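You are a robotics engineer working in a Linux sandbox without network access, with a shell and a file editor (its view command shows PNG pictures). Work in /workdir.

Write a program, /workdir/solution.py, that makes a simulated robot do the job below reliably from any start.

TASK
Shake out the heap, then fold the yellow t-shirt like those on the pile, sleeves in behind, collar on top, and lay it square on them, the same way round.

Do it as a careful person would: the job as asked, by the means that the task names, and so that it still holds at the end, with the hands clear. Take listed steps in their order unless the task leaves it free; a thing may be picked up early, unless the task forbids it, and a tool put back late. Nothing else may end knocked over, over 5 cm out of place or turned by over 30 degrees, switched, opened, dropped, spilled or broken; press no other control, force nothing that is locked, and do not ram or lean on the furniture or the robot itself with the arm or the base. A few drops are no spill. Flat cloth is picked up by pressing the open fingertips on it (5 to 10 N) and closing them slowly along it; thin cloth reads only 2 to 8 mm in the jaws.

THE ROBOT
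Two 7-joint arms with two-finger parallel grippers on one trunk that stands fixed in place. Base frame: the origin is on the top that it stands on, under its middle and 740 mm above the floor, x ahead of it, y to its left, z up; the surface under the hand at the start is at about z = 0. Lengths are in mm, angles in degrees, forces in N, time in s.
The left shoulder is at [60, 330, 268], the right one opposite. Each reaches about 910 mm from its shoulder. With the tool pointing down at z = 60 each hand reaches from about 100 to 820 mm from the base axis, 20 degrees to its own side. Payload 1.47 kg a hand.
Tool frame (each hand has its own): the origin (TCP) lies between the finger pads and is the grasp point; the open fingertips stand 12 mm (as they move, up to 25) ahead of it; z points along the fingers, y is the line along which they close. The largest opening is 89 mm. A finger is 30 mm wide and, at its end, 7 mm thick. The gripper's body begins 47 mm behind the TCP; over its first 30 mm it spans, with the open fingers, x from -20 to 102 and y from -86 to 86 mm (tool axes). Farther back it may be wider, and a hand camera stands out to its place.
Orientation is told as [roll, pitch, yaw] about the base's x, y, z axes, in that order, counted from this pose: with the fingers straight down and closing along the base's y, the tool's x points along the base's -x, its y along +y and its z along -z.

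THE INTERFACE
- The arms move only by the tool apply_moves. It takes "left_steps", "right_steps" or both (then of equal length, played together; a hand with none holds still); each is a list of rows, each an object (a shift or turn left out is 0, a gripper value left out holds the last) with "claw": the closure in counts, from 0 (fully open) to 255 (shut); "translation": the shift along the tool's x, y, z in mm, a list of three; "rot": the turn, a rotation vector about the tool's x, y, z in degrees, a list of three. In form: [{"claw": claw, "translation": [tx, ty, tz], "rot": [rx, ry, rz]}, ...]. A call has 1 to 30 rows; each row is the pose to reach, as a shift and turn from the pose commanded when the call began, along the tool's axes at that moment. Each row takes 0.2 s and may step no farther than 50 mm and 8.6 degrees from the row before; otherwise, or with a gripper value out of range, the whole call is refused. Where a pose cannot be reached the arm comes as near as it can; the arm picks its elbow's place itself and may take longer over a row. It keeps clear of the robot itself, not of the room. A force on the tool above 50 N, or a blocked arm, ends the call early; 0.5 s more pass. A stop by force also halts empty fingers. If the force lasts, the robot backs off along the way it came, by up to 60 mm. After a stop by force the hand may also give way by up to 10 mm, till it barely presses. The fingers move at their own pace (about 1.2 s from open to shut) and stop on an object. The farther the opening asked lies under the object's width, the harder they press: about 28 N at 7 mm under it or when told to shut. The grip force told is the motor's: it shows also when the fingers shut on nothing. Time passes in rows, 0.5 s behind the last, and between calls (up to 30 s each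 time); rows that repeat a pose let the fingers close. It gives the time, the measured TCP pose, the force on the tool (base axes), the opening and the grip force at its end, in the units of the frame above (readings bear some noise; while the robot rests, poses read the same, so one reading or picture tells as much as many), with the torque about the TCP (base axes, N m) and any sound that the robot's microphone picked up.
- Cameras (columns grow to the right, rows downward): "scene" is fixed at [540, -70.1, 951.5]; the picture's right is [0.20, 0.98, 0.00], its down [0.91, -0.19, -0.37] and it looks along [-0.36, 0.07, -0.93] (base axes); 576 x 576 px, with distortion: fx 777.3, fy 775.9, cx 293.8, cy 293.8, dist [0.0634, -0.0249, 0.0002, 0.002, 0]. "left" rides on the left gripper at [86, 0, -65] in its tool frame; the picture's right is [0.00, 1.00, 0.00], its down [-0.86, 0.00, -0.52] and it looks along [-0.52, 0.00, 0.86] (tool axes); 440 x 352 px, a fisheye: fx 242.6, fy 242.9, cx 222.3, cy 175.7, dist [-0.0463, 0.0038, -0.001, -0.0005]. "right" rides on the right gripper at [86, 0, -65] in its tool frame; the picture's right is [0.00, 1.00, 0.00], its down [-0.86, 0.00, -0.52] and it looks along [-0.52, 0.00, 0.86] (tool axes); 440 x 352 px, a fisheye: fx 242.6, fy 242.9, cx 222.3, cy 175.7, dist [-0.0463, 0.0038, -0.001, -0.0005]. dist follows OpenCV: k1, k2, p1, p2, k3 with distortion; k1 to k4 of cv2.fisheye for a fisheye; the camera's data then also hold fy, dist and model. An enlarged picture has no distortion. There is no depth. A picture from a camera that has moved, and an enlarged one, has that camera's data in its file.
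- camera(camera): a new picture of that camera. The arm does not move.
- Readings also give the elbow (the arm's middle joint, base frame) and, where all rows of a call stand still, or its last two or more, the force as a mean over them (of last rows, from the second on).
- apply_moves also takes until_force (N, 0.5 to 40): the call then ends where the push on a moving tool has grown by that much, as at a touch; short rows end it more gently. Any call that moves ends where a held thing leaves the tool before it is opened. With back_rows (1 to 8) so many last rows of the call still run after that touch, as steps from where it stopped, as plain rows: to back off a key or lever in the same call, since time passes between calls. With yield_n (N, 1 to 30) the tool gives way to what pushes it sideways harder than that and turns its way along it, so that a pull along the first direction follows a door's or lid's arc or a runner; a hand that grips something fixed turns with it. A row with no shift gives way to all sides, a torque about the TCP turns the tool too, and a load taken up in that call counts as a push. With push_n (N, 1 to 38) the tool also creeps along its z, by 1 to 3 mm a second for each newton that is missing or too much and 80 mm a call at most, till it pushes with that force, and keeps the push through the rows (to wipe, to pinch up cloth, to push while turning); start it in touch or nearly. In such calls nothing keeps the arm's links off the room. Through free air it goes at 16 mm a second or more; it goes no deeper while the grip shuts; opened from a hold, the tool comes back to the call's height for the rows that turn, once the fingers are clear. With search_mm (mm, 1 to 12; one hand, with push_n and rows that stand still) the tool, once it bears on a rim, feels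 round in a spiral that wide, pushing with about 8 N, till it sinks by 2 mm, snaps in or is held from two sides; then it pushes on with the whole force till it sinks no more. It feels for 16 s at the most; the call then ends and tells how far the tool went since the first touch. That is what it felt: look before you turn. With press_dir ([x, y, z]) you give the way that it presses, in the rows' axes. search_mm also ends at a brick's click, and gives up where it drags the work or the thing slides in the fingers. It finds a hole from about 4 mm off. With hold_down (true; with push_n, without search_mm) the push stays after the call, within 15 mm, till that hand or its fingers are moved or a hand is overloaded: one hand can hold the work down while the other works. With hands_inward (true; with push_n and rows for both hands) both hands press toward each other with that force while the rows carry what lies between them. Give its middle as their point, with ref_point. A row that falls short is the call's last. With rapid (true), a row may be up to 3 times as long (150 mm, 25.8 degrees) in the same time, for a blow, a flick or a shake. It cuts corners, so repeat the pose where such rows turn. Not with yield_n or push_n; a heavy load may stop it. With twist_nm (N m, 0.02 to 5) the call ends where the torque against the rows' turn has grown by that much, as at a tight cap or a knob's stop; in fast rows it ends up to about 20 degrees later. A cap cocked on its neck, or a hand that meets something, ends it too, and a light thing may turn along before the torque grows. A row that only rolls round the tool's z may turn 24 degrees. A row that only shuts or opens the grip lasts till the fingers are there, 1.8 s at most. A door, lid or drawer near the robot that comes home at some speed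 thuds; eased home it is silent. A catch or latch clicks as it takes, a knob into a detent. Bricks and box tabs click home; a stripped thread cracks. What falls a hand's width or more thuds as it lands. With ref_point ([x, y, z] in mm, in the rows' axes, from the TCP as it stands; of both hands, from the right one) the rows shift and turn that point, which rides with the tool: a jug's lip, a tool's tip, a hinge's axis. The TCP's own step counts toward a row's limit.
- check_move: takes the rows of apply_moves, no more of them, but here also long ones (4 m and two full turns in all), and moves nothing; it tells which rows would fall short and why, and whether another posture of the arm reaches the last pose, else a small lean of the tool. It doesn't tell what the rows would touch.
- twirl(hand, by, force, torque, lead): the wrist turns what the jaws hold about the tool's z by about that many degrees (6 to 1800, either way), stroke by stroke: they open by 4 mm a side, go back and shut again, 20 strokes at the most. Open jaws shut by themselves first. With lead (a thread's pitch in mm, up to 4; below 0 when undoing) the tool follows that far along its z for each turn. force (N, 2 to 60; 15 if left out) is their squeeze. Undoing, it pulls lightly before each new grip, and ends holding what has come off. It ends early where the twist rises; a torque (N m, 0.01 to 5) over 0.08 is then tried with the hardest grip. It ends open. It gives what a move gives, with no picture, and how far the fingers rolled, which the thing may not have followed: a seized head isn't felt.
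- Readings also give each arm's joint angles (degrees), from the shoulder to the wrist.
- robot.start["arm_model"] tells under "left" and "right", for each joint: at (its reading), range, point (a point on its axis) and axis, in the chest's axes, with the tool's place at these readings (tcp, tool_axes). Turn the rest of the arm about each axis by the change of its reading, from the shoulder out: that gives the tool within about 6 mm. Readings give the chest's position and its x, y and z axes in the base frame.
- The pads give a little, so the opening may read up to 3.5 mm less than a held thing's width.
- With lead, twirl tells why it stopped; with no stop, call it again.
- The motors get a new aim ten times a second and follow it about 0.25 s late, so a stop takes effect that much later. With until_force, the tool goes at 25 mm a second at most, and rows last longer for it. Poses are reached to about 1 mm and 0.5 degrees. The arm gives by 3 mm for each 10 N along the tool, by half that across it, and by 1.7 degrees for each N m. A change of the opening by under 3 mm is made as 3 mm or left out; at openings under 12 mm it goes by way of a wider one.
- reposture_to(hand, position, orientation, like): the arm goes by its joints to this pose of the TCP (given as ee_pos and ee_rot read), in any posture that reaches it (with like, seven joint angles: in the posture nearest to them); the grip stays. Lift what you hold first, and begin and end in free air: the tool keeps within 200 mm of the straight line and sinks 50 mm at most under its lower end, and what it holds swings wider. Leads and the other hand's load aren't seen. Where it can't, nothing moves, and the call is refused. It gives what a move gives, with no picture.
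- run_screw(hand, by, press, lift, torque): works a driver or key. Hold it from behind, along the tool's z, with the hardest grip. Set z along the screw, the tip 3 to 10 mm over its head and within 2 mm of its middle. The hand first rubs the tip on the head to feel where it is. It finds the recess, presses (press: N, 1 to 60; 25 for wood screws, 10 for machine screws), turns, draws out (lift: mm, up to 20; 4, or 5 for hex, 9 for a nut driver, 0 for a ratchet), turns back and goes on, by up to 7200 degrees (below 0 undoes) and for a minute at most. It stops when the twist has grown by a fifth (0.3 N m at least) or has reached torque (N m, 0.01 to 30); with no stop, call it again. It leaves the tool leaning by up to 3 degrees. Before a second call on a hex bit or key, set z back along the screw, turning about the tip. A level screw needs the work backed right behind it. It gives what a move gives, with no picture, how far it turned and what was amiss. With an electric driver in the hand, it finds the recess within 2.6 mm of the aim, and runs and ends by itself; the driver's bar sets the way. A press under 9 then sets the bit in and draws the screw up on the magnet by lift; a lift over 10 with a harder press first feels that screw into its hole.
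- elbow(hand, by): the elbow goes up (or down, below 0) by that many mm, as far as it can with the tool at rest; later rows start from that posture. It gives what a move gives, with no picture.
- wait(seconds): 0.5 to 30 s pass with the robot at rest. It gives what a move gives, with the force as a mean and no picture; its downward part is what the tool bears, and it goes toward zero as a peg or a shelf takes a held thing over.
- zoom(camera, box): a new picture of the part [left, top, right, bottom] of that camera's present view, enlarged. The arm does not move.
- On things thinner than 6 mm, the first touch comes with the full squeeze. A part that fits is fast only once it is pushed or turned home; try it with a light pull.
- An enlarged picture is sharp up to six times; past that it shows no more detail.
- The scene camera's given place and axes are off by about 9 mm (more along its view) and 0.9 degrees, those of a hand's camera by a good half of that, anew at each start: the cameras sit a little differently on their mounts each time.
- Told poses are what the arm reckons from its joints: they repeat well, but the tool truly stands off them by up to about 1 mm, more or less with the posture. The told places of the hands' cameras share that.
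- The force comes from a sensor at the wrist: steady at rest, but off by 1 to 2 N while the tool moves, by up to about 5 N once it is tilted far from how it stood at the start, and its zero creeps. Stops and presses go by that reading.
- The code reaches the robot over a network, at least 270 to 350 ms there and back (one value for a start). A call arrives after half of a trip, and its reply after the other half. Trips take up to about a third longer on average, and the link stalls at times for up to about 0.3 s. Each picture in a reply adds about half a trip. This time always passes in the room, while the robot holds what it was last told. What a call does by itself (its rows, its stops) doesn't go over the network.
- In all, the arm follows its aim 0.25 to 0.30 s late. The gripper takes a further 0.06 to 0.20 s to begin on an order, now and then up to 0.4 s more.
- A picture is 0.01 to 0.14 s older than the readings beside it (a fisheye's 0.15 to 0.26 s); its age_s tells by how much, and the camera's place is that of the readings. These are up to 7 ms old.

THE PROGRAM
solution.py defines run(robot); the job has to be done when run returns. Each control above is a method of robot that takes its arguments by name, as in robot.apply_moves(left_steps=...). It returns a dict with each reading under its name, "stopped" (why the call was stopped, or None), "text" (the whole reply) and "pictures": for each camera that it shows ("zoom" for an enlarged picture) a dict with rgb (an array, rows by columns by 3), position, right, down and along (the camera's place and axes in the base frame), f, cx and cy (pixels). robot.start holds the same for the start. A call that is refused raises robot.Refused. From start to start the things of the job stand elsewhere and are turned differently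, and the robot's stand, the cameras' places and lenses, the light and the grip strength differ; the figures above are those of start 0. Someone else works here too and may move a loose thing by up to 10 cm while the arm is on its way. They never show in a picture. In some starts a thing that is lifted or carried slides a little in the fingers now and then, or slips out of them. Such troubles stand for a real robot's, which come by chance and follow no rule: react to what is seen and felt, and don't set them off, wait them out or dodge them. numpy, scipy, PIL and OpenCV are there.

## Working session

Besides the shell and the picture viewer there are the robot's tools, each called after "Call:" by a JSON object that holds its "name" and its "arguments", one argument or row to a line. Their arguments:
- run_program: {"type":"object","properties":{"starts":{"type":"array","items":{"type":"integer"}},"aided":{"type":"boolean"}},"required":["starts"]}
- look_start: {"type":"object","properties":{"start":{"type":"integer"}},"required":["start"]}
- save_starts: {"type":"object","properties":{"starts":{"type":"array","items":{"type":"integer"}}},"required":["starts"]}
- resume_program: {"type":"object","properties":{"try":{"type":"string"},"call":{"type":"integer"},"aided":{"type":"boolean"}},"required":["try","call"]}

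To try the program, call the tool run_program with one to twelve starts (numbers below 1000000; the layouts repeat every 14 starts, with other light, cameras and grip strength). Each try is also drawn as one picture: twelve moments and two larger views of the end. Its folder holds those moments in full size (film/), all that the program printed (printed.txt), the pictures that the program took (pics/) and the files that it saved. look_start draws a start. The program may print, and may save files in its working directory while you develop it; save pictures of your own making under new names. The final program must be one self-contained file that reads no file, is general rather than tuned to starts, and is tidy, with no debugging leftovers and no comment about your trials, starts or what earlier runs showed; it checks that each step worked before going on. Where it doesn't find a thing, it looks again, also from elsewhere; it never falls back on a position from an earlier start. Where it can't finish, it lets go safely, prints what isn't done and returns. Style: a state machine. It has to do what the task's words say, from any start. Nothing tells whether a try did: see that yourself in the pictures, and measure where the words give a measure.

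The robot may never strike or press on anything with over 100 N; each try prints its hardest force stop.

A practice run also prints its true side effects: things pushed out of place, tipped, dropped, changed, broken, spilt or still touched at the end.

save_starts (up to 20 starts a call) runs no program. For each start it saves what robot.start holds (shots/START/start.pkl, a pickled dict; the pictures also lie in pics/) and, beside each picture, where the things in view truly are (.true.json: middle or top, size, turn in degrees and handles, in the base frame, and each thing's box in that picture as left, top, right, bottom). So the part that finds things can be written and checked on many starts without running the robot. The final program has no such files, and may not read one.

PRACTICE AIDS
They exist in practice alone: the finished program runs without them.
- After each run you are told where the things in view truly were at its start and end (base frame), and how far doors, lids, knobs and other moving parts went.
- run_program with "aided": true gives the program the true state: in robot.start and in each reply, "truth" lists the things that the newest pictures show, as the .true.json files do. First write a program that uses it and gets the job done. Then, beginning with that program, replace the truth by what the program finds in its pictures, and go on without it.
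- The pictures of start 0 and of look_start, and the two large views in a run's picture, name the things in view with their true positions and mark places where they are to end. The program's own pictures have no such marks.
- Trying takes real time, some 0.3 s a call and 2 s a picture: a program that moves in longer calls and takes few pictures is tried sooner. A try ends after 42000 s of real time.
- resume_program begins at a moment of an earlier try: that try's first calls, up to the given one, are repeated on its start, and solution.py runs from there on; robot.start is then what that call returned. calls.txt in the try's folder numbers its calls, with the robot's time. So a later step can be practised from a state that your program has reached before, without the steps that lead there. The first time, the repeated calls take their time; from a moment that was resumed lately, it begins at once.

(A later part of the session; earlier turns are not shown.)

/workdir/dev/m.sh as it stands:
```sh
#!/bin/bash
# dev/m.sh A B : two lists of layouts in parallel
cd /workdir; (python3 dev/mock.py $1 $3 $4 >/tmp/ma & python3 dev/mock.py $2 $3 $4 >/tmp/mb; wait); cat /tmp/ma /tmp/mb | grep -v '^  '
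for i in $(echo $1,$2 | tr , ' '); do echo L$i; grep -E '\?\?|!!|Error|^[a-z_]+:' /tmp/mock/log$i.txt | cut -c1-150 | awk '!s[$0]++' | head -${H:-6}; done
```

```bash
cd /workdir && sed -n 1,400p src/p3_task.py
```

```text
# ---------------------------------------------------------------------------------------------
# The job: a state machine. Each state returns the next one.

VIEW_BOX = [60, 0, 380, 270]    # the part of a hand camera's picture that the fingers leave free
CLOTH_TOP = 4.0
PILE_RIM = 6.0                  # the pile's rounded rim, which its outline leaves out
COLLAR_RIM = 4.0                # and so much more where the collars lie
JAWS = 42.0                     # opening with which a pinch begins
BITE = 25.0                     # how far inside an edge the inner finger lands
CUFF_OUT = 45.0                 # how far outside the line of the shirt's side a sleeve is held to fold it in
RIM = 6.0                       # what an outline adds to the cloth's true width
LOOP = 8.0                      # cloth that a fold's bend takes up
FLAP_LEAN = 30.0
FLAP_END = 22.0                 # height at which a side is let go
HALF_END = 34.0                 # and the hem
TRAIL_HEIGHTS = [0, 45, 70, 100, 142, 200, 280, 340]    # a hand that drags cloth at such a height ...
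TRAIL_GAINS = [0, 10, 22, 42, 75, 127, 200, 258]        # ... draws it so much farther than on the table
HANG = 485.0                    # height of the hands when the shirt is shaken
SIDE_HANG = 440.0
STRETCH = 25.0                  # how much the cloth gives when it is drawn taut
SIDE_SLACK = 12.0
HEM_TURN = -75.0                # how the hand at the hem's corner turns to hold the shirt by its side

# While the sides are folded, the left hand works at the shoulders and the right one at the hem.
EXTRA_WIDTHS = {"left": 14.0, "right": -17.0}           # the hem is folded narrower, so that it stays hidden
GOOD_WIDTHS = {"left": (-13, 28), "right": (-36, 6)}    # by how much each end may be wider than the pile
FLAP_ERRORS = {"left": -1.0, "right": 4.0}              # by how much each hand folds in too little
TWISTED_ERRORS = {"left": 24.0, "right": -36.0}         # and with some of the hem wound round the fingers

CARRY_INSET = 32.0              # how far inside its sides the folded shirt is held
CARRY_BITE = 40.0               # and how far from its fold
CARRY_JAWS = 64.0
CARRY_Z = 3.5                   # height of the fingertips on all its layers
ALL_LAYERS = 4.8                # the least opening of a hand that holds them
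CARRY_LEAN = 14.0               # how far the hands lean apart to have room
MOST_SKEW = 40.0
PULL = 15.0                     # how far the collar is drawn back over the pile, which smooths the shirt
SWING = ((150, 0), (0, 0), (12, 15), (30, 70), (45, 110))   # the hands' way: back from its turn, and down
PAT_SPOTS = np.array([(-92, -55), (-92, 55), (20, 55), (20, -55)])  # from the middle: to the collar, and aside
MOST_DRAPES = 5
MOST_STEPS = 120

HEAPED, LAID, CROSSWISE, ONE_SIDE_FOLDED, SIDES_FOLDED, FOLDED = range(6)


@dataclass
class Grip:
    """A pinch: the inner finger lands on the spot, the outer one sweeps in from the way outward."""
    spot: object
    out: object
    jaws: float = JAWS
    z: float = 0.3
    yaw: float = 0.0
    loop: float = 20.0      # cloth that a fold takes up, in its bend and under the fingertips
    twist: float = 0.0      # how the hand turns during a fold
    lean: float = FLAP_LEAN     # and how it leans at the end
    skew: float = 0.0       # how far the pinch is turned from square to the edge
    smooths: bool = True    # whether the opened fingers stroke the edge flat after a fold


def turned_yaws(grips, across):
    """The hands' yaws once they have turned the line from the right grip to the left one to a way."""
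    turn = angle_between(grips["left"].spot - grips["right"].spot, across)
    return {hand: grip.yaw + turn for hand, grip in grips.items()}


def pinch_legs(grips):
    """Press the open fingertips on the cloth and close them slowly along it."""
    starts = {hand: grip.spot + grip.out * grip.jaws / 2 for hand, grip in grips.items()}
    inner, outer = (pick(starts, key=lambda hand: np.linalg.norm(starts[hand])) for pick in (min, max))
    apart, stops = starts[outer] - starts[inner], [(starts, 110), (starts, 22)]
    if 0 < np.linalg.norm(apart) < 200:     # so that they do not brush past each other, one comes from outside
        stops = [({**starts, outer: starts[inner] + 230 * unit(apart)}, 130), (starts, 70), (starts, 22)]
    legs = [Leg({h: Aim(places[h], g.z + z, g.yaw, level=True) for h, g in grips.items()},
                {h: g.jaws for h, g in grips.items()}) for places, z in stops]
    for i, share in enumerate([1, 0.75, 0.5, 0.25, 0, 0, 0]):
        aims = {}
        for hand, grip in grips.items():
            opening = share * grip.jaws
            drawn_back = np.interp(opening, [0, 8, 19, 33, 47, 61], [0.6, 0, -0.3, 0.1, 1.3, 3.9])
            xy = grip.spot + grip.out * (opening / 2 + 0.6 * (i == 5))
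            aims[hand] = Aim(xy, grip.z - drawn_back, grip.yaw, None)
        legs.append(Leg(aims, {h: share * g.jaws for h, g in grips.items()}, pace=8, rest=int(i == 0)))
    return legs


def parting_legs(aims, away=(0, 0), still=()):
    """Open the fingers where they are and draw them off the cloth; some may only rise."""
    def leg(out, up, leans, **how):
        return Leg({h: Aim(a.xy + np.multiply(away, out * (h not in still)), a.z + up, a.yaw, leans(a))
                    for h, a in aims.items()}, **how)

    return [leg(0, 3, lambda aim: None, jaws={h: 40 for h in aims}, rest=2),
            leg(26, 16, lambda aim: aim.lean, pace=15), leg(28, 95, lambda aim: (0, 0))]


def fold_legs(grips, line, height):
    """Carry the grips over a line and let them go on its other side."""
    legs = []
    for angle in (40, 90, 135, 180):
        aims, share = {}, angle / 180
        for hand, grip in grips.items():
            radius = line.beyond(grip.spot)
            xy = grip.spot + line.normal * (radius * (np.cos(np.radians(angle)) - 1) + grip.loop * share)
            z = 0.75 * radius * np.sin(np.radians(angle)) + height * share
            aims[hand] = Aim(xy, z, grip.yaw + grip.twist * min(angle / 135, 1),
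                             line.normal * grip.lean * max(2 * share - 1, 0))
        legs.append(Leg(aims, pace=28))
    return legs + parting_legs(legs[-1].aims, -line.normal, [h for h, g in grips.items() if not g.smooths])


class Job:
    def __init__(self, robot):
        self.robot = robot
        self.arms = Arms(robot)
        self.errors = {hand: np.zeros(6) for hand in HANDS}
        self.edge = self.middle = self.fold_line = None
        self.pile = self.other_red = self.target = self.collar_way = self.width = self.length = None
        self.shirt = self.lay = None
        self.surveyed = False
        self.stage = HEAPED
        self.by_hem = False         # whether the hands are thought to hold the hem
        self.hang = 0.0             # how far the shirt is thought to hang down from them
        self.lifts = self.turns = 0
        self.flap_errors = dict(FLAP_ERRORS)
        self.twisted = False        # whether the hem is wound round the fingers that hold the shirt's side
        self.smooth = False         # whether the side by which it was taken lay smooth
        self.drape_error = np.array([-6.0, -3.0])   # how far from its aim a draped shirt comes to lie
        self.drapes = 0
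        self.tried_tips = []
        self.setbacks = Counter()
        self.undone = "the table was not surveyed"

    def run(self):
        state = self.survey
        for _ in range(MOST_STEPS):
            if state is None:
                break
            try:
                state = state()
            except (Setback, ValueError, self.robot.Refused) as setback:
                print(f"{state.__name__}: {str(setback).splitlines()[0]}")
                self.setbacks[state.__name__] += 1
                if self.setbacks[state.__name__] % 3 == 0:
                    self.stage = HEAPED
                state = self.break_free if state == self.let_go else self.let_go
        else:
            with suppress(Setback, self.robot.Refused):
                self.let_go()
        print(f"Not done: {self.undone}." if self.undone else "The shirt lies folded on the pile.")

    # Looking

    def picture(self, hand):
        return self.robot.zoom(camera=hand, box=VIEW_BOX)["pictures"]["zoom"]

    def see(self, hand, height=CLOTH_TOP):
        return View(remounted(self.picture(hand), self.errors[hand]), self.arms.frame, height)

    def lookout(self, shift=0, height=440):
        return Aim((max(self.edge - 210, 215), self.middle + shift), height, 180, (15, 0))

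    def aside(self, hand, clear_of=None):
        """Where an idle hand waits, out of the view and away from a place."""
        away = 370 if clear_of is None else max(370, SIDE[hand] * (clear_of[1] - self.middle) + 330)
        x = max(self.edge - 30, self.arms.arm[hand].shoulder[0] + 220)
        return Aim((x, self.middle + SIDE[hand] * away), 330, 180)

    def travel(self, aims, jaws=None):
        """Move both hands through the air: together or one after the other, whichever is clearer."""
        ways = [[Leg(aims, jaws or {})]]
        if len(aims) == 2 and not self.arms.keeps(ways[0], 12):
            for hand in HANDS:
                ways.append([Leg({hand: aims[hand]}, jaws or {}), Leg({OTHER[hand]: aims[OTHER[hand]]})])
                ways.append([Leg({hand: self.aside(hand)}, jaws or {})]
                            + [Leg({h: aims[h]}) for h in (OTHER[hand], hand)])
            ways = [self.arms.best(ways, lambda legs: legs, -5) or ways[0]]
        self.arms.move(ways[0])

    def stand_back(self):
        """Bring the left camera over the work and the right hand out of its view."""
        aims = {"left": self.lookout(10), "right": self.aside("right")}
        self.travel(aims, {hand: 89 for hand in HANDS})
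        for hand in HANDS:
            self.arms.settle(hand, self.arms.pose[hand])

    def look_at_pile(self, height=PILE_TOP):
        centre = self.pile.centre
        self.travel({"left": self.aside("left"),
                     "right": Aim(centre + [40, 0], 340, self.arms.easy_yaw("right", centre), (8, 0))},
                    {"right": 89})
        return self.see("right", height)

    def note_pile(self, view):
        pile = view.pile()
        if pile is not None:
            self.pile = self.arms.pile = pile
            self.other_red = view.red_beside(pile)
            self.collar_way = view.collar_way(pile)[0]
            self.target = pile.centre + self.collar_way * COLLAR_RIM / 2
            self.length = np.ptp(pile.points @ self.collar_way) + 2 * PILE_RIM + COLLAR_RIM
            self.width = np.ptp(pile.points @ leftward(self.collar_way)) + 2 * PILE_RIM
        return pile is not None

    def lay_out(self):
        """Choose the free part of the table on which the shirt is spread and folded."""
        self.middle = max(self.pile.points[:, 1].max() + 250,
                          min(-25, 1.2 * (self.arms.arm["left"].shoulder[1] - 330)))
        self.fold_line = float(np.interp(self.edge, [400, 450, 500], [94, 144, 175]))

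    @property
    def half_shirt(self):
        return HEM_PER_WIDTH * self.width / 2

    # Handling cloth

    def tip_grip(self, tip):
        spot = tip.xy - 36 * tip.way
        return Grip(spot, tip.way, 50, PILE_TOP + CARRY_Z if self.pile.outside(spot) < 0 else Grip.z)

    def sleeve_grip(self, shape, side, up, most=0.0):
        """The grip on a sleeve's upper edge, up to some way outside the line of the shirt's side."""
        top, sign = (shape.points @ up).max(), side.normal @ leftward(up)
        for outside in np.arange(most, -26, -4):
            line = side.shifted(outside)
            reach = shape.reach(up, [sign * line.level, sign * (line.level + 12)])
            spot = line.meet(Line(up, reach[0] - BITE - 2))
            if reach.min() > top - 120 and spot[0] < self.edge - 5 and self.pile.outside(spot) > 45:
                loose = min(CUFF_OUT - outside, 32)     # a longer loose cuff is drawn and turned in more
                return Grip(spot, up, loop=40 - 0.4 * loose, twist=-70 - 0.6 * loose, smooths=False)
        return None

    def far_side_grips(self, sleeve_out):
        """The grips on the far sleeve, and on the far side as near to the hem as there is cloth."""
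        lay = self.lay
        across = lay.far.shifted(-BITE).meet(lay.hem.shifted(-19)) @ lay.axis + np.arange(0, 60, 6)
        across = across[np.argmax(self.shirt.reach(lay.out, across - 10) > lay.far.level - 18)]
        spot = lay.axis * across + lay.out * (self.shirt.reach(lay.out, across)[0] - BITE)
        return {"left": self.sleeve_grip(self.shirt, lay.sleeve_seam, lay.axis, sleeve_out),
                "right": Grip(spot, lay.out)}

    def choose_grips(self, pairings, legs_of, least=0):
        """Of some ways to share out grips, and the two yaws of each hand, the easiest for the arms."""
        options = []
        for grips in (p for p in pairings if all(p.values())):
            choices = [self.arms.yaws(h, g.spot, g.out) for h, g in grips.items()]
            for yaws in itertools.product(*choices):
                options.append({h: replace(g, yaw=yaw) for (h, g), yaw in zip(grips.items(), yaws)})
        return self.arms.best(options, lambda grips: pinch_legs(grips) + legs_of(grips), least)

    def pinch(self, grips):
        if grips is None:
            raise Setback("the cloth is out of reach")
        self.arms.move(pinch_legs(grips))
        self.check_hold(grips)

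    def holds(self, hand):
        return 0.9 < self.arms.opening(hand) < 22

    def check_hold(self, hands):
        for hand in hands:
            if not self.holds(hand):
                raise Setback(f"the {hand} hand holds no cloth")

    def release(self, hands, away=(0, 0)):
        poses = {h: self.arms.pose[h] for h in hands}
        self.arms.move(parting_legs({h: Aim(p[:2], p[2], p[5]) for h, p in poses.items()}, away))

    def yaws(self):
        return {hand: self.arms.pose[hand][5] for hand in HANDS}

    def pair(self, x, z, span, yaws, lean=(0, 0), shift=0, **leg):
        """A leg that holds the hands abreast; x and z are one value, or one for each hand."""
        return Leg({h: Aim((x, self.middle + shift + SIDE[h] * span / 2), z, yaws[h], lean)
                    for h, x, z in zip(HANDS, np.broadcast_to(x, 2), np.broadcast_to(z, 2))}, **leg)

    def lift_legs(self, grips, height):
        """Raise two grips and bring them abreast, turning the cloth between them as needed."""
        left, right = (grips[h].spot for h in HANDS)
        span, turn = min(np.linalg.norm(left - right), 320), angle_between(left - right, (0, 1))
        centre = (left + right) / 4 + np.array([self.edge - 60, self.middle]) / 2
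        across = heading(90 - turn / 2) * span / 2
        return [Leg({h: Aim(g.spot, g.z + 120, g.yaw) for h, g in grips.items()}),
                Leg({h: Aim(centre + SIDE[h] * across, 310, g.yaw + turn / 2) for h, g in grips.items()}),
                self.pair(self.edge - 60, height, span - 15, turned_yaws(grips, (0, 1)))]

    def stretch(self, height, most):
        """Draw the hands apart till the cloth between them is taut; tells its length at ease."""
        self.check_hold(HANDS)
        if not self.arms.move([self.pair(self.edge - 60, height, most, self.yaws(), pace=8)], until_force=3):
            raise Setback("the cloth did not come taut")
        return self.arms.pose["left"][1] - self.arms.pose["right"][1] - STRETCH

    def shake(self, height, span):
        swings = [(0, 0), (90, -40), (-40, 0), (90, -40), (-40, 0), (0, 0)]
        legs = [self.pair(self.edge - 60 + x, height + z, span, self.yaws(), pace=140) for x, z in swings]
        legs[-1].rest = 2
        self.arms.move(legs, rapid=True)
        self.check_hold(HANDS)

    def drag_legs(self, height, span, yaws, flat_x, least_x, shift=0):
        """Hang the cloth over the table's edge and draw it smooth over that.

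        It ends lying as if the hands had drawn it along the table to some x; they rise instead of
        coming nearer than the least x.
        """
        gain = np.maximum(np.subtract(least_x, flat_x), 10)
        return [self.pair(self.edge + 45, height - 60, span, yaws, shift=shift),
                self.pair(self.edge + 45, 170, span, yaws, shift=shift),
                self.pair(self.edge - 90 + flat_x - np.max(flat_x), 80, span, yaws, shift=shift),
                self.pair(flat_x + gain, np.interp(gain, TRAIL_GAINS, TRAIL_HEIGHTS), span, yaws, shift=shift, pace=36)]

    def lay_legs(self, span, yaws, hang, least_x=180, shift=0, end_height=65):
        """Lay down a shirt that hangs some way down, so that its lower end lies flat on the table."""
        span = min(span, 440)
        legs = self.drag_legs(HANG, span, yaws, self.edge - hang, least_x, shift=shift)
        return legs + [self.pair(legs[-1].aims["left"].xy[0] + 10, end_height, span, yaws, shift=shift)]

    def hem_lay_legs(self, span, yaws):
        """The same for a shirt that hangs by its hem: its right sleeve is to lie clear of the pile."""
        return self.lay_legs(span, yaws, 470, shift=float(np.clip(40 - self.middle, 0, 40)), end_height=140)

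    def side_lay_legs(self, span, yaws, errors, least_x=170):
        """Lay down the shirt that hangs by its side, and fold that side back over it."""
        flaps = np.array([self.half_shirt - BITE - (self.width + EXTRA_WIDTHS[h]) / 2 + errors[h] for h in HANDS])
        legs = self.drag_legs(SIDE_HANG, span, yaws, self.fold_line - flaps, least_x)
        legs += [self.pair(self.fold_line + 14, 55, span - SIDE_SLACK / 2, yaws, (-FLAP_LEAN / 2, 0), pace=28),
                 self.pair(self.fold_line + flaps - LOOP, FLAP_END, span - SIDE_SLACK, yaws, (-FLAP_LEAN, 0), pace=20)]
        return legs + parting_legs(legs[-1].aims, (1, 0))

    # States

    def survey(self):
        """Find the table's far edge and the pile, and set the hands' cameras right."""
        arms = self.arms
        poses = {"left": np.array([320, 0, 420, 15, 0, 180.0]), "right": np.array([500, -380, 340, 0, 0, 180.0])}
        postures = {h: arms.arm[h].upright(poses[h]) for h in HANDS}
        first = max(HANDS, key=lambda h: min(arms.swing_gap(h, postures[h], arms.joints(OTHER[h])),
                                             arms.swing_gap(OTHER[h], postures[OTHER[h]], postures[h])))
        for hand in (first, OTHER[first]):
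            arms.settle(hand, poses[hand])
        for shift in ((0, 0), (60, -90), (60, 110)):
            arms.move([Leg({h: Aim(p[:2] + shift, p[2], p[5], p[3:5]) for h, p in poses.items()})])
            shots = [(hand, self.picture(hand)) for hand in HANDS]
            table = far_edge([View(picture, arms.frame, 0) for _, picture in shots])
            if table is not None:
                arms.set_room(*table, None)
                if any(self.note_pile(View(picture, arms.frame, PILE_TOP)) for _, picture in shots[::-1]):
                    break
                arms.set_room(0.0, None, None)
        else:
            self.undone = "the table's edge or the pile was not found"
            return None
        self.edge = table[1]
        self.lay_out()

        x, y = self.edge - 150, self.middle
        for hand, aim in (("left", Aim((x, y + 90), 330, 250, (0, 15))),
                          ("left", Aim((x, y + 40), 260, 110, (0, -12))),
                          ("right", Aim((x, y - 30), 380, 250, (5, 14))),
                          ("right", Aim((x, y - 30), 300, 160, (12, -4)))):
            self.travel({hand: aim, OTHER[hand]: self.aside(OTHER[hand])})
            shots.append((hand, self.picture(hand)))
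        self.errors = mount_errors(shots, arms.frame, self.edge)
        angle, self.edge = far_edge([View(remounted(picture, self.errors[hand]), np.eye(3), 0)
                                     for hand, picture in shots]) or table
        arms.set_room(angle, self.edge, self.pile)
        self.note_pile(self.look_at_pile())
        self.lay_out()
        self.surveyed = True
        return self.assess

    def assess(self):
        """Look at the shirt and take the next step that its shape allows."""
        self.undone = "the shirt is not folded and laid on the pile"
        self.stand_back()
        view = self.see("left")
        shirt = self.shirt = view.shirt(self.edge)
        if shirt is None:
            return self.search
        if self.stage == HEAPED:
            return self.spread
        if self.stage == FOLDED and shirt.size.max() < self.length + 40 and shirt.fill > 0.8:
            return self.carry
        if np.ptp(shirt.points[:, 1]) > 1.65 * self.length:
            step = self.next_fold(view)
            if step:
                return step
        self.lifts += 1
        return self.take_edge if self.lifts % 7 or shirt.hem(2 * self.half_shirt) else self.spread

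    def next_fold(self, view):
        """The step for a shirt that may lie along the table's edge, or None if it is not fit for any."""
        if self.stage >= SIDES_FOLDED:
            lay = self.lay = Crosswise(self.shirt, self.width, sides_folded=True)
            if (max(lay.near.rough, lay.far.rough) < 14 and lay.beyond < 9 and lay.hem.rough < 20
                    and all(low < lay.widths[h] - self.width < high for h, (low, high) in GOOD_WIDTHS.items())):
                return self.fold_in_half
        lay = self.lay = Crosswise(self.shirt, self.width)
```

```bash
cd /workdir && sed -n 401,800p src/p3_task.py
```

```text
        self.smooth = lay.far.rough < 10 and lay.hem.rough < 13 and lay.hem_skew < 10
        passable = self.stage > LAID and max(lay.far.rough, lay.hem.rough, lay.hem_skew) < 22 and lay.beyond < 130
        if not passable and not (self.smooth and 30 < lay.beyond < 115):
            return None
        if (self.stage == ONE_SIDE_FOLDED and self.smooth
                and abs(lay.widths["left"] - lay.collar - self.half_shirt - RIM) < 15):
            self.learn_flaps()
            if (lay.near.rough < 13 and lay.taper < 5 and abs(2 * lay.collar - self.width - EXTRA_WIDTHS["left"]) < 24
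                    and view.print_area(self.shirt) < 150):
                return self.fold_far_side
        self.turns += 1
        return self.turn_over if self.turns % 7 else None

    def search(self):
        """Look for the shirt on and round the pile, and then on the left."""
        self.stage = HEAPED
        self.shirt = self.look_at_pile(PILE_TOP / 2).shirt(self.edge)
        if self.shirt is None:
            self.travel({"left": replace(self.aside("left"), z=440), "right": self.lookout(-60)})
            self.shirt = self.see("left").shirt(self.edge) or self.see("right").shirt(self.edge)
        if self.shirt is None:
            self.undone = "the yellow shirt was not found"
            return None
        return self.spread

    def learn_flaps(self):
        """Note by how much the last fold of the near side has left each end of the shirt too wide."""
        for hand, width in self.lay.widths.items():
            excess = width - (self.half_shirt + (self.width + EXTRA_WIDTHS[hand]) / 2 + RIM)
            error = self.flap_errors[hand] + 0.35 * np.clip(excess, -15, 15)
            self.flap_errors[hand] = float(np.clip(error, -25, 25))

    def let_go(self):
        """Put down what the hands still hold, on the table, and open them."""
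        arms = self.arms
        holding = [hand for hand in HANDS if self.holds(hand)]
        empty = [hand for hand in HANDS if hand not in holding and arms.pose[hand][2] < 130]
        if empty:
            self.release(empty)
        if any(arms.pose[h][2] > 170 for h in holding):
            self.stage = HEAPED
            if len(holding) == 1:
                self.travel({OTHER[holding[0]]: self.aside(OTHER[holding[0]])})
            spots = {h: self.middle + SIDE[h] * 110 * (len(holding) - 1) for h in holding}
            arms.move([Leg({h: Aim((x, spots[h]), z, arms.pose[h][5]) for h in holding})
                       for x, z in ((self.edge - 40, HANG), (self.edge - 130, HANG), (self.edge - 260, 80))])
        if holding:
            self.release(holding)
        return self.assess if self.surveyed else self.survey

    def break_free(self):
        """Open the hands where they are, and bring each one aside by whatever way is clear."""
        arms = self.arms
        self.stage = HEAPED
        arms.move([Leg(jaws={hand: 45 for hand in HANDS}, rest=2)])
        for hand in HANDS:
            pose = arms.pose[hand]
            with suppress(Setback):
                arms.move([Leg({hand: Aim(pose[:2], max(pose[2], 200), pose[5])})])
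        for hand in 2 * HANDS if self.surveyed else ():
            aim = self.aside(hand)
            arms.settle(hand, np.r_[aim.xy, aim.z, 0, 0, aim.yaw])
        return self.let_go

    def spread(self):
        """Draw the heap out by one tip, and take the other end too."""
        arms, x = self.arms, self.edge - 170

        def trail_legs(grips):
            (hand, grip), = grips.items()
            over = (grip.spot + self.shirt.centre) / 2
            stops = [(grip.spot, grip.z + 130), (over, grip.z + 270), ((x, self.middle - SIDE[hand] * 60), 520),
                     ((x, self.middle - SIDE[hand] * 80), 400), ((x, self.middle + SIDE[hand] * 230), 120)]
            return [Leg({hand: Aim(xy, z, grip.yaw)}) for xy, z in stops]

        tips = [t for t in self.shirt.tips() if t.xy[0] < self.edge + 5]
        tips.sort(key=lambda t: sum(np.linalg.norm(t.xy - old) < 30 for old in self.tried_tips))
        for tip, hand in itertools.product(tips, HANDS):
            other = OTHER[hand]
            if not arms.keeps([Leg({other: self.aside(other, tip.xy)})], -5):
                continue
            self.travel({other: self.aside(other, tip.xy)})
            first = self.choose_grips([{hand: self.tip_grip(tip)}], trail_legs)
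            if first:
                self.tried_tips.append(tip.xy)
                break
        else:
            raise Setback("no tip of the shirt is within reach")
        self.pinch(first)
        self.stage = HEAPED
        arms.move(trail_legs(first))
        self.check_hold(first)

        self.travel({other: self.lookout(-SIDE[hand] * 130, 400)}, {other: 89})
        trail = self.see(other).shirt(self.edge)
        if trail is None:
            raise Setback("the shirt's loose end is not in view")

        def lift_legs(grips):
            yaws = {hand: first[hand].yaw, other: grips[other].yaw}
            return [Leg({other: Aim(grips[other].spot, 120, yaws[other])}), self.pair(self.edge - 60, HANG, 280, yaws)]

        second = self.choose_grips(
            [{other: self.tip_grip(trail.end((0, -SIDE[hand])))}],
            lambda grips: lift_legs(grips)
            + self.lay_legs(440, {hand: first[hand].yaw, other: grips[other].yaw}, 330), -5)
        self.pinch(second)
        arms.move(lift_legs(second))
        self.by_hem, self.hang = False, 330
        return self.shake_out

    def edge_grips(self):
        """Pairs of grips by which to lift the shirt, the best first, and whether they are the hem's."""
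        hem, neck = self.shirt.hem(2 * self.half_shirt), self.shirt.far_neck()
        if hem:
            along = leftward(hem.out)
            yield [Grip(tip.xy - BITE * way - 19 * hem.out, way)
                   for tip, way in ((hem.left, along), (hem.right, -along))], True
        if neck:
            ends = [self.sleeve_grip(self.shirt, neck.side_line(side, self.half_shirt), neck.up) for side in (1, -1)]
            if all(ends):
                yield ends, False
        for edge in self.shirt.free_edges()[:3]:
            yield [self.tip_grip(edge.left), self.tip_grip(edge.right)], False

    def take_edge(self):
        """Lift the shirt by the corners of its hem or, while that is hidden, of another edge."""
        for ends, by_hem in self.edge_grips():
            def legs_of(grips):
                yaws, legs = turned_yaws(grips, (0, 1)), self.lift_legs(grips, HANG)
                if not by_hem:
                    return legs + self.lay_legs(440, yaws, 420)
                legs += self.hem_lay_legs(2 * (self.half_shirt - BITE), yaws)
                return legs + [Leg({"right": replace(legs[-1].aims["right"], yaw=yaws["right"] + HEM_TURN)})]

            ends.sort(key=lambda grip: -grip.spot[1])
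            pairings = [ends] if unit(ends[0].spot - ends[1].spot)[1] > 0.5 else [ends, ends[::-1]]
            grips = self.choose_grips([dict(zip(HANDS, p)) for p in pairings], legs_of, 0 if by_hem else 5)
            if grips:
                self.pinch(grips)
                self.arms.move(self.lift_legs(grips, HANG))
                self.by_hem, self.hang = by_hem, 490
                return self.shake_out
        return self.spread

    def shake_out(self):
        """Stretch the hanging shirt, shake it and lay it down."""
        span = self.stretch(HANG, 620)
        self.shake(HANG, span)
        self.stage = LAID
        if self.by_hem and abs(span - 2 * (self.half_shirt - BITE)) < 45:
            self.arms.move(self.hem_lay_legs(span, self.yaws()))
            self.release(["left"])
            self.lifts = self.turns = 0
            return self.take_sleeve
        hang = min(self.hang, np.interp(span, [380, 470], [490, 420]))
        clear = float(np.clip(self.pile.points[:, 1].max() + 300 - self.middle, 0, 50))
        for shift, least_x in itertools.product((clear, 0), (120, 150, 180)):
            legs = self.lay_legs(span, self.yaws(), hang, least_x, shift)
            if self.arms.keeps(legs, 10):
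                break
        self.arms.move(legs)
        self.release(HANDS)
        return self.assess

    def take_sleeve(self):
        """While the right hand holds the hem's corner, the left one takes the sleeve on that side."""
        corner, hem_yaw = self.arms.pose["right"][:2], self.yaws()["right"]

        def yaws_of(grips):
            return {"left": grips["left"].yaw + 90, "right": hem_yaw + HEM_TURN}

        def turn_legs(grips):
            yaws = yaws_of(grips)
            return [Leg({"left": Aim(grips["left"].spot, 130, yaws["left"] - 90)}),
                    Leg({"left": Aim((self.edge - 30, self.middle + 30), 330, yaws["left"] - 45),
                         "right": Aim((max(self.edge - 230, 240), self.middle - 190), 310, yaws["right"])}),
                    self.pair(self.edge - 60, SIDE_HANG, 330, yaws)]

        misses = 0
        for room in ((0, 0), (-45, 0), (-80, -20), (-100, -60), (-40, -110), (20, -145)):
            if any(room):
                leg = Leg({"right": Aim(corner + room, 140 + 0.5 * min(room[0], 0), hem_yaw)})
                if not self.arms.keeps([leg], 0):
                    continue
                self.arms.move([leg])
            self.check_hold(["right"])
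            self.travel({"left": self.lookout(60)}, {"left": 89})
            top = self.see("left").shirt(self.edge)
            neck = top and top.far_neck()
            if neck is None:
                raise Setback("the collar is not seen")
            if neck.xy[0] < self.edge - 95 and not any(room):
                raise Setback("the shirt has not come to lie flat")
            sleeve = self.sleeve_grip(top, neck.side_line(-1, self.half_shirt), neck.up, -12 * misses)
            grips = self.choose_grips([{"left": sleeve}], lambda grips: turn_legs(grips)
                                      + self.side_lay_legs(360, yaws_of(grips), TWISTED_ERRORS))
            if grips:
                self.arms.move(pinch_legs(grips))
                if self.holds("left"):
                    self.arms.move(turn_legs(grips))
                    self.twisted, self.smooth = True, False
                    return self.lay_and_fold_near_side
                self.release(["left"])
                misses += 1
        raise Setback("the sleeve cannot be pinched")

    def turn_over(self):
        """Take the shirt by its far side, to lay it down again with the other face up."""
        def yaws_of(grips):
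            return {h: g.yaw - bearing(self.lay.out) for h, g in grips.items()}

        def lift_legs(grips):
            return [Leg({h: Aim(g.spot, 120, g.yaw) for h, g in grips.items()}),
                    self.pair(self.edge - 60, SIDE_HANG, 330, yaws_of(grips))]

        for least_x, least in (([self.fold_line - 20, 170], 6), (170, 0)):
            grips = self.choose_grips([self.far_side_grips(0)], lambda grips: lift_legs(grips)
                                      + self.side_lay_legs(390, yaws_of(grips), self.flap_errors, least_x), least)
            if grips:
                break
        self.pinch(grips)
        self.arms.move(lift_legs(grips))
        self.twisted = False
        return self.lay_and_fold_near_side

    def lay_and_fold_near_side(self):
        """Draw the shirt that hangs by its side onto the table, and fold that side back over it."""
        span = self.stretch(SIDE_HANG, 510)
        self.shake(SIDE_HANG, span)
        errors, least_x = TWISTED_ERRORS if self.twisted else self.flap_errors, [170, 170]
        for i in range(2):
            for x in range(50, 171, 10):
                least_x[i] = x
                legs = self.side_lay_legs(span, self.yaws(), errors, least_x)
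                if self.arms.keeps(legs[:4], 10):
                    break
        self.arms.move(legs[:4])
        self.check_hold(HANDS)
        self.arms.move(legs[4:])
        self.stage = ONE_SIDE_FOLDED if self.smooth else CROSSWISE
        return self.assess

    def fold_far_side(self):
        """Fold the far side and its sleeve onto the back, so that the collar lies in the middle."""
        lay = self.lay
        widths = {h: self.width + EXTRA_WIDTHS[h] for h in HANDS}
        widths["left"] = np.clip(2 * lay.collar, widths["left"] - 5, widths["left"] + 5)
        left, right = (lay.near.shifted(-widths[h] - LOOP).meet(lay.ends[h]) for h in HANDS)
        normal = leftward(unit(right - left))
        line = Line(normal, left @ normal)
        grips = self.choose_grips([self.far_side_grips(CUFF_OUT)], lambda grips: fold_legs(grips, line, FLAP_END))
        self.pinch(grips)
        self.stage = SIDES_FOLDED
        self.arms.move(fold_legs(grips, line, FLAP_END))
        return self.assess

    def fold_in_half(self):
        """Fold the hem up onto the shoulders."""
        lay = self.lay
        line = Line(-lay.axis, max(lay.length / 2, self.length) - 9 - lay.top)
        ends = [lay.hem.meet(side.shifted(-26)) for side in (lay.near, lay.far)]
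        bite = BITE + np.clip(40 - self.pile.outside(np.array(ends)).min(), 0, 12)
        for smooths, lean, least in ((True, FLAP_LEAN, 3), (True, 15, 3), (False, 15, 2), (False, 0, -2), (False, 0, -8)):
            near, far = (Grip(end + bite * lay.axis, -lay.axis, z=1, lean=lean) for end in ends)
            near.smooths, far.smooths = smooths, least > 0
            grips = self.choose_grips([{"left": far, "right": near}, {"left": near, "right": far}],
                                      lambda grips: fold_legs(grips, line, HALF_END), least)
            if grips:
                break
        self.pinch(grips)
        self.stage = FOLDED
        self.arms.move(fold_legs(grips, line, HALF_END))
        return self.assess

    def carry(self):
        """Bring the folded shirt from the table onto the pile."""
        self.undone = "the folded shirt is not on the pile"
        self.note_pile(self.look_at_pile())
        self.stand_back()
        self.drape(Packet(self.see("left").shirt(self.edge) or self.shirt, (0, 1)), 0)
        return self.pat

    def lay_again(self):
        """Lift the shirt that lies askew on the pile, and drape it once more."""
        self.stand_back()
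        self.drape(Packet(self.shirt, self.collar_way), PILE_TOP)
        return self.pat

    def pat(self):
        """Pat down the ridges that the fingers have left in the shirt on the pile."""
        axes = np.array([self.collar_way, leftward(self.collar_way)])
        yaw = self.arms.yaws("right", self.target, axes[1])[0]
        self.travel({"left": self.aside("left")})
        self.arms.move([Leg({"right": Aim(self.target + spot @ axes, PILE_TOP + z, yaw, lean, level=True)},
                            {"right": 50}, pace)
                        for spot in PAT_SPOTS for z, lean, pace in ((70, (0, 0), 46), (8, None, 16), (70, None, 46))])
        return self.inspect

    def inspect(self):
        """Check the shirt on the pile; it is laid again if it lies off, and folded anew if it is not neat."""
        view = self.look_at_pile(PILE_TOP + 12)
        shirt = self.shirt = view.shirt(self.edge)
        self.stage = HEAPED
        self.drapes += 1
        if shirt is None:
            return self.assess
        packet, axes = Packet(shirt, self.collar_way), np.array([self.collar_way, leftward(self.collar_way)])
        size = np.array([self.length, self.width]) + RIM
        spread = (shirt.points - self.target) @ axes.T
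        edges = np.array([spread.min(0) + size / 2, spread.max(0) - size / 2])
        neat = (np.abs(size - (packet.length, packet.width)).max() < 22 and packet.rough < 12
                and packet.flare < 16 and shirt.fill > 0.84 and view.print_area(shirt) > 600)
        square = np.abs(edges).max() < 20 and abs(angle_between(packet.way, self.collar_way)) < 7
        if neat and square and view.pile_beside(shirt, self.other_red) < 25:
            self.undone = None
            return None
        self.undone = f"the shirt on the pile is not {'square on it' if neat else 'neat'}"
        if self.drapes == MOST_DRAPES:
            return None
        if neat and not square:
            self.drape_error += 0.7 * edges.mean(0) @ axes
            return self.lay_again
        return self.spread

    def drape(self, packet, height):
        """Lift a folded shirt by the ends of its fold and drape it on the pile, collar first.

        The left hand has to lean sideways to reach the pile. It takes its corner as much askew, so
        that the shirt hangs straight from it there.
        """
        ends = [Grip(packet.fold.shifted(-CARRY_BITE).meet(side.shifted(-CARRY_INSET)), packet.fold.normal,
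                     CARRY_JAWS, height + CARRY_Z) for side in packet.sides]
        left, right = ends[::-1] if height else ends
        arm, inward, inward_there = self.arms.arm["left"], unit(right.spot - left.spot), leftward(self.collar_way)
        more_lean = (arm.easy_lean(self.target - inward_there * (self.width / 2 - CARRY_INSET)) @ inward_there
                     - max(arm.easy_lean(left.spot) @ inward, CARRY_LEAN))
        left.skew = np.clip(more_lean, 0, MOST_SKEW) * np.sign(angle_between(inward, left.out))
        left.out = turned(left.out, left.skew)
        for short in range(40, 160, 10):
            grips = self.choose_grips([{"left": left, "right": right}],
                                      lambda grips: sum(self.carry_legs(grips, packet.length, short), []), 2)
            if grips:
                break
        self.pinch(grips)
        if min(self.arms.opening(hand) for hand in HANDS) < ALL_LAYERS:
            raise Setback("a hand has not caught all layers of the folded shirt")
        self.stage = HEAPED
        self.arms.move(self.carry_legs(grips, packet.length, short)[0])
        for short in range(short, 160, 10):
            _, swing, lay = self.carry_legs(grips, packet.length, short)
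            if self.arms.reaches(swing):
                break
        self.check_hold(HANDS)
        self.arms.move(swing, rapid=True)
        self.arms.move(lay)

    def carry_legs(self, grips, length, short):
        """The legs that bring the hanging packet over the pile, and those that drape it there.

        The hands stop some way short of the pile's collar edge; a swing sends the collar on to it.
        """
        left, right = (grips[h].spot for h in HANDS)
        origin, forward = (left + right) / 2, -self.collar_way
        turn = angle_between(left - right, leftward(forward))
        hang = length - CARRY_BITE + PULL
        high = PILE_TOP + hang - PULL + 38
        start = self.target - self.drape_error + forward * (short - length / 2 - PULL)

        def abreast(centre, z, share=1.0, lean=0, **leg):
            aims = {}
            for hand, grip in grips.items():
                out = turned(grip.spot - origin, share * turn)
                easy = -self.arms.arm[hand].easy_lean(centre + out) @ unit(out)
                sideways = -unit(out) * max(CARRY_LEAN + abs(grip.skew) - easy, 0)
                square = grip.skew * np.interp(z, [PILE_TOP + 20, PILE_TOP + 110], [0, 1])
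                yaw = grip.yaw + share * turn - square
                aims[hand] = Aim(centre + out, z, yaw, sideways - forward * lean, leeway=10)
            return Leg(aims, **leg)

        wait = start + forward * SWING[0][0]
        via = np.array([max(origin[0], wait[0]) + 30, origin[1]])
        bring = [abreast(origin, grips["right"].z + 90, 0, pace=25), abreast(via, high, 0, pace=30)]
        bring += [abreast(via + share * 0.6 * (wait - via) * [0, 1], high, share, pace=30) for share in (1 / 3, 2 / 3, 1)]
        bring += [abreast(wait, high, lean=20, pace=25)]
        swing = [abreast(start + forward * back, high - down, lean=20, pace=90) for back, down in SWING]
        swing[0].rest = 4
        lay = [abreast(start + forward * (hang - short - 12), PILE_TOP + 55, lean=20, pace=22),
               abreast(start + forward * (hang - short), PILE_TOP + 16, lean=FLAP_LEAN, pace=15)]
        return bring, swing, lay + parting_legs(lay[-1].aims, forward)


def run(robot):
    Job(robot).run()
```

```bash
cd /workdir && cat dev/hook.py && cat dev/x35.py && cat dev/xr5.py && cat dev/m2.sh && ls dev && ls | head -50
```

```text
# ---- dev hook ----
import os as _os,sys as _sys,pickle as _pk,time as _time,traceback as _tb
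np.set_printoptions(precision=1,suppress=True,linewidth=220)
class Spy:
    def __init__(s,r): s._r=r; s.start=r.start; s.Refused=r.Refused; s.n=0; s.t0=_time.time(); s.k=0; s.job=None; s.state=''; s.truth=None
    def _log(s,name,o):
        s.n+=1
        if o.get('truth'): s.truth=o['truth']
        if 'left_ee_pos' in o and name not in('zoom','camera'):
            f=lambda h:f"{h[0]} {np.round(o[h+'_ee_pos']).astype(int).tolist()} F{np.round(o[h+'_contact_force']).astype(int).tolist()} o{o[h+'_opening']}"
            print(f"   #{s.n} t={o['time_s']} [{_time.time()-s.t0:.0f}] {name[:5]} {f('left')} {f('right')}",(o['stopped'] or '')[:110],'SHORT '+o['text'][:300] if 'short' in o.get('text','') else '')
        if name=='check_move': print(f'   #{s.n} check',o['text'][:200])
        return o
    def __getattr__(s,name):
        return lambda **k: s._log(name,getattr(s._r,name)(**k))
    def apply_moves(s,**k):
        o=s._log('apply_moves',s._r.apply_moves(**k))
        if s.state in SNAP and getattr(s._r,'mock',0) is not True and any(o[h+'_opening']<36 for h in HANDS):
            q=s._log('camera',s._r.camera(camera='scene')); cv2.imwrite(f'snap{s.n:03d}_{s.state[:10]}.jpg',q['pictures']['scene']['rgb'][...,::-1])
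            y=[x for x in q.get('truth') or [] if x['name']=='yellow t-shirt']; print('      own',y and np.int_(y[0]['own_corners']).tolist(),y and y[0]['neck'])
        return o
    def zoom(s,**k):
        o=s._log('zoom',s._r.zoom(**k)); j=s.job
        if j.edge is not None and j.errors['left'].any():
            s.k+=1; h=k['camera']; name=f"v{s.k:02d}_{s.state}"
            T={x['name']:x for x in s.truth or []}
            _pk.dump(dict(pic=remounted(o['pictures']['zoom'],j.errors[h]),frame=j.arms.frame,edge=j.edge,truth=T,call=s.n,pose=dict(j.arms.pose),mem=mem(j),state=s.state),open(name+'.pkl','wb'))
            y=T.get('yellow t-shirt'); print(f'   #{s.n} pic',name,y and (np.int_(y['own_corners']).tolist(),y['neck'],y['lies_open'],y['top_z']))
        return o
def mem(j):
    return dict(errors=j.errors,edge=j.edge,middle=j.middle,fold_line=j.fold_line,angle=-bearing(j.arms.frame[:2,0]),pile=j.pile.pixels,collar_way=j.collar_way,width=j.width,length=j.length,stage=j.stage,start={k:j.robot.start[k] for k in('arm_model','chest position')})
def insp(s,v,pile,w,L,W,red=np.uint8(0)):
    p=Packet(s,w); ax=np.array([w,leftward(w)]); size=np.array([L,W])+6; sp=(s.points-pile.centre)@ax.T
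    return 'size %.0f %.0f rough %.0f flare %.0f fill %.2f print %.0f edges fold %.0f collar %.0f sides %.0f %.0f ang %.1f red %.0f'%(p.length,p.width,p.rough,p.flare,s.fill,v.print_area(s),sp[:,0].min()+size[0]/2,sp[:,0].max()-size[0]/2,sp[:,1].min()+size[1]/2,sp[:,1].max()-size[1]/2,angle_between(p.way,w),v.pile_beside(s,red))
def _wrap(name):
    f=getattr(Job,name)
    def g(self):
        self.robot.last=self.robot.state; self.robot.state=name; print('==',name)
        if name in STOP_AT: self.undone='dev stop'; return None
        r=f(self)
        if name=='survey' and r: print('   edge',round(self.edge),'mid',round(self.middle),'pile',self.pile.centre,round(self.width),round(self.length),self.collar_way,self.errors)
        if name=='assess' and self.shirt is not None:
            s=self.shirt; print('   shape',self.stage,int(s.area),s.centre,s.size,'fill %.2f'%s.fill,'print',int(self._v.print_area(s)),[round(float(t.cover),2) for t in s.tips()][:4])
            if self.stage in(2,3,4):
              try: l=Crosswise(s,self.width,self.stage==4); print('   cross w %.0f %.0f len %.0f hemskew %.1f taper %.1f rough %.0f/%.0f/%.0f beyond %.0f ang %.1f near %.0f collar %.0f'%(*l.widths.values(),l.length,l.hem_skew,l.taper,l.near.rough,l.far.rough,l.hem.rough,l.beyond,bearing(l.out),-l.near.level,l.collar),'line',round(self.fold_line),'errs',[round(x) for x in self.flap_errors.values()])
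              except Exception as e: print(e)
        if name=='inspect' and self.shirt is not None: print('   insp',insp(self.shirt,self._v,self.pile,self.collar_way,self.length,self.width,self.other_red),r and r.__name__)
        if name=='inspect' and r and r.__name__=='spread' and not REDO: self.undone='dev no redo'; return None
        if self.arms.reading['time_s']>TIME_LIMIT and name=='assess' and self.stage<STAGE_FREE: self.undone='dev time limit'; return None
        return r
    g.__name__=name; setattr(Job,name,g)
NWHY=2; REDO=False; STOP_AT=(); TIME_LIMIT=330; STAGE_FREE=4; VARIANTS={}; SPLIT=(); SNAP=(); RESUME=None
for _n in [n for n in('survey','assess','let_go','spread','take_edge','shake_out','take_sleeve','turn_over','lay_and_fold_near_side','fold_far_side','fold_in_half','carry','inspect','lay_again','pat','search','break_free') if hasattr(Job,n)]: _wrap(_n)
_move=Arms.move; _plan=Arms.plan; _stretch=Job.stretch; _cl=Job.carry_legs
def _pl(self,*a): self.last=_plan(self,*a); return self.last
def _st(self,*a):
    r=_stretch(self,*a); print('   span %.0f'%r); return r
def _c(self,g,l,short): self._short=short; return _cl(self,g,l,short)
def why(A,p):
    b={h:A.arm[h].balls(p.joints[h][None]) for h in HANDS}; out=[]
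    def near(x,rx,y,ry):
        D=np.linalg.norm(x[:,None]-y,axis=2)-rx[:,None]-ry; i,j=np.unravel_index(D.argmin(),D.shape); return D.min(),i,j
    P=np.r_[BALL_RADII[6:13]+12,BALL_RADII[13:]]; d,i,j=near(b['left'][0][6:],P,b['right'][0][6:],P); out.append((d,i+6,j+6,'padded'))
    out.append((*near(b['left'][0],BALL_RADII,b['right'][0],BALL_RADII),'between'))
    for h in HANDS:
        x=b[h][0]; q=p.joints[h]; a=A.arm[h]; d,i,j=near(x[4:],BALL_RADII[4:],A.mast,MAST_BALLS[:,3]); out.append((d,i+4,j,h+' mast'))
        d,i,j=near(x[10:],BALL_RADII[10:]+13*(np.arange(10,len(x))>=len(x)-3),x[:4],BALL_RADII[:4]); out.append((d,i+10,j,h+' own'))
        if A.edge: w=x[4:,0]-BALL_RADII[4:]-(A.edge-WALL); out.append((w.min(),w.argmin()+4,0,h+' wall'))
        out.append((A.room_gap(b[h])[0]+.1,0,0,h+' room')); sl=np.minimum(q-a.limits[:,0],a.limits[:,1]-q); out.append((4*sl.min(),sl.argmin()+1,int(q[sl.argmin()]),h+' joint'))
        out.append((30-5*np.linalg.norm(a.chain(q[None])[2][0]-p.poses[h][:3]),0,0,h+' miss'))
    d,i,j,n=min(out); return '%s %.0f (%d,%d) leg %d L%s R%s'%(n,d,i,j,len(p.stations),p.poses['left'].round().astype(int).tolist(),p.poses['right'].round().astype(int).tolist())
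_best=Arms.best
def _b(self,options,legs_of,least=0):
    r=_best(self,options,legs_of,least)
    if r is None:
        ps=sorted((self.plan(legs_of(o),least) for o in options),key=lambda p:(-len(p.stations),-p.worst))
        for p in ps[:NWHY]: print('   ?? best',why(self,p))
    return r
Arms.best=_b
def _mv(self,legs,**k):
    globals()['MOST_ROWS']=8 if self.robot.state in SPLIT and not k and any(self.opening(h)<22 for h in HANDS) else 30
    if k.get('rapid') and self.robot.state in('carry','lay_again'): print('   short',self.robot.job._short,[[int(x) for h in HANDS for x in st[-1][h][3:]] for _,st in self.plan(legs).stations[:7]])
    if self.robot.state in('lay_and_fold_near_side','shake_out') and not k and len(legs)>3 and legs[1].aims and legs[1].aims['left'].z==170: print('   drag end',[(np.round(a.xy).tolist(),round(a.z)) for a in legs[3].aims.values()])
    try: return _move(self,legs,**k)
    except Setback as e:
        p=self.last; print('   !! move',e,why(self,p),'of',len(legs),self.pose,[self.joints(h) for h in HANDS]); raise
    finally:
        p=self.last
        if p.safe and 'until_force' not in k:
            e=[np.linalg.norm(self.arm[h].chain(p.joints[h][None])[0][0,3]-self.arm[h].chain(self.joints(h)[None])[0][0,3]) for h in HANDS]
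            print('      plan worst %.0f now %.0f elbow err %.0f %.0f'%(p.worst,self.clearance(),*e),'lean',self.pose['left'][3:].round(),self.pose['right'][3:].round())
_see=Job.see
def _s(self,*a): self._v=_see(self,*a); return self._v
Job.see=_s
_pinch=Job.pinch
def _pi(self,g):
    if g: print('   grips',{h[0]:(x.spot.round().tolist(),round(x.yaw),round(x.skew)) for h,x in g.items()},'u %.0f'%self.lay.far.beyond(g['left'].spot) if self.robot.state=='fold_far_side' else '')
    return _pinch(self,g)
Job.pinch=_pi
Arms.move=_mv; Arms.plan=_pl; Job.stretch=_st; Job.carry_legs=_c
def run(robot):
    real=getattr(robot,'mock',0) is not True
    if real:
        _sys.stdout=open('log.txt','w',buffering=1)
        S=int(_os.getcwd().split('start')[-1].split('_')[0])
        globals().update(VARIANTS.get(S,{})); print('start',S,VARIANTS.get(S))
    spy=Spy(robot)
    if RESUME:
        d=_pk.load(open(RESUME,'rb')); m=d['mem']; spy.start={**m['start'],**robot.start}; j=spy.job=Job(spy)
        for k in('errors','edge','middle','fold_line','collar_way','width','length','stage'): setattr(j,k,m[k])
        j.surveyed=True; j.other_red=np.uint8(0); j.pile=Shape(m['pile'][:,None]); j.target=j.pile.centre+2*j.collar_way; j.arms.set_room(m['angle'],j.edge,j.pile); j.survey=getattr(j,d['state'])
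    else: spy.job=Job(spy)
    if not real: robot.spy=spy
    try: spy.job.run()
    except Exception: _tb.print_exc(file=_sys.stdout)
def side_view(j):
    c=j.pile.centre; j.travel({'right':j.aside('right',c)}); j.travel({'left':Aim(c+[20,270],110,270,(0,-25))})
    cv2.imwrite('snap999_side.jpg',cv2.resize(j.robot._r.zoom(camera='left',box=[110,30,330,250])['pictures']['zoom']['rgb'][...,::-1],(440,440)))
TIME_LIMIT=430; SNAP=('carry','lay_again'); REDO=True; MOST_DRAPES=2
_insp=Job.inspect
def inspect(self):
    r=_insp(self); globals()['TIME_LIMIT']=0
    return r
Job.inspect=inspect
TIME_LIMIT=0; STAGE_FREE=4; MOST_DRAPES=1; SNAP=()
def _carry(self):
    self.drape(Packet(self.see("left").shirt(self.edge), (0, 1)), 0); return self.pat
Job.carry=_carry; _wrap('carry')
R=lambda s,v,**k:dict(RESUME=f'/workdir/runs/028_start{s}/v{v}_carry.pkl',**k)
#!/bin/bash
# dev/m2.sh A B [k=v ..]: like m.sh, with the clearances
cd /workdir; (python3 dev/mock.py $1 $3 $4 $5 >/tmp/ma & python3 dev/mock.py $2 $3 $4 $5 >/tmp/mb; wait); cat /tmp/ma /tmp/mb | sed "s/'//g" | cut -c1-420
for i in $(echo $1,$2 | tr , ' '); do echo L$i; grep -E '\?\?|!!|Error|^[a-z_]+:' /tmp/mock/log$i.txt | cut -c1-150 | awk '!s[$0]++' | head -${H:-6}; done
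after.py
chain.py
cross.py
e1.py
e2.py
e3.py
e4.py
e5.py
e6.py
e7.py
e8.py
ed.py
fitself.py
geo.py
hook.py
insp.py
kin0.py
lays.py
lays2.py
lib0.py
lib1.py
lib2.py
m.sh
m2.sh
mock.py
mont.py
necks.py
pairs.py
part.py
probe1.py
probe2.py
res.py
res2.py
snaps.py
src_028
src_035
sum.py
tv.py
views.py
x11.py
x14.py
x15.py
x20.py
x24.py
x28.py
x35.py
xf.py
xr.py
xr1.py
xr2.py
xr3.py
xr4.py
xr5.py
__pycache__
build.sh
dev
pics
runs
shots
solution.py
src
start0
```

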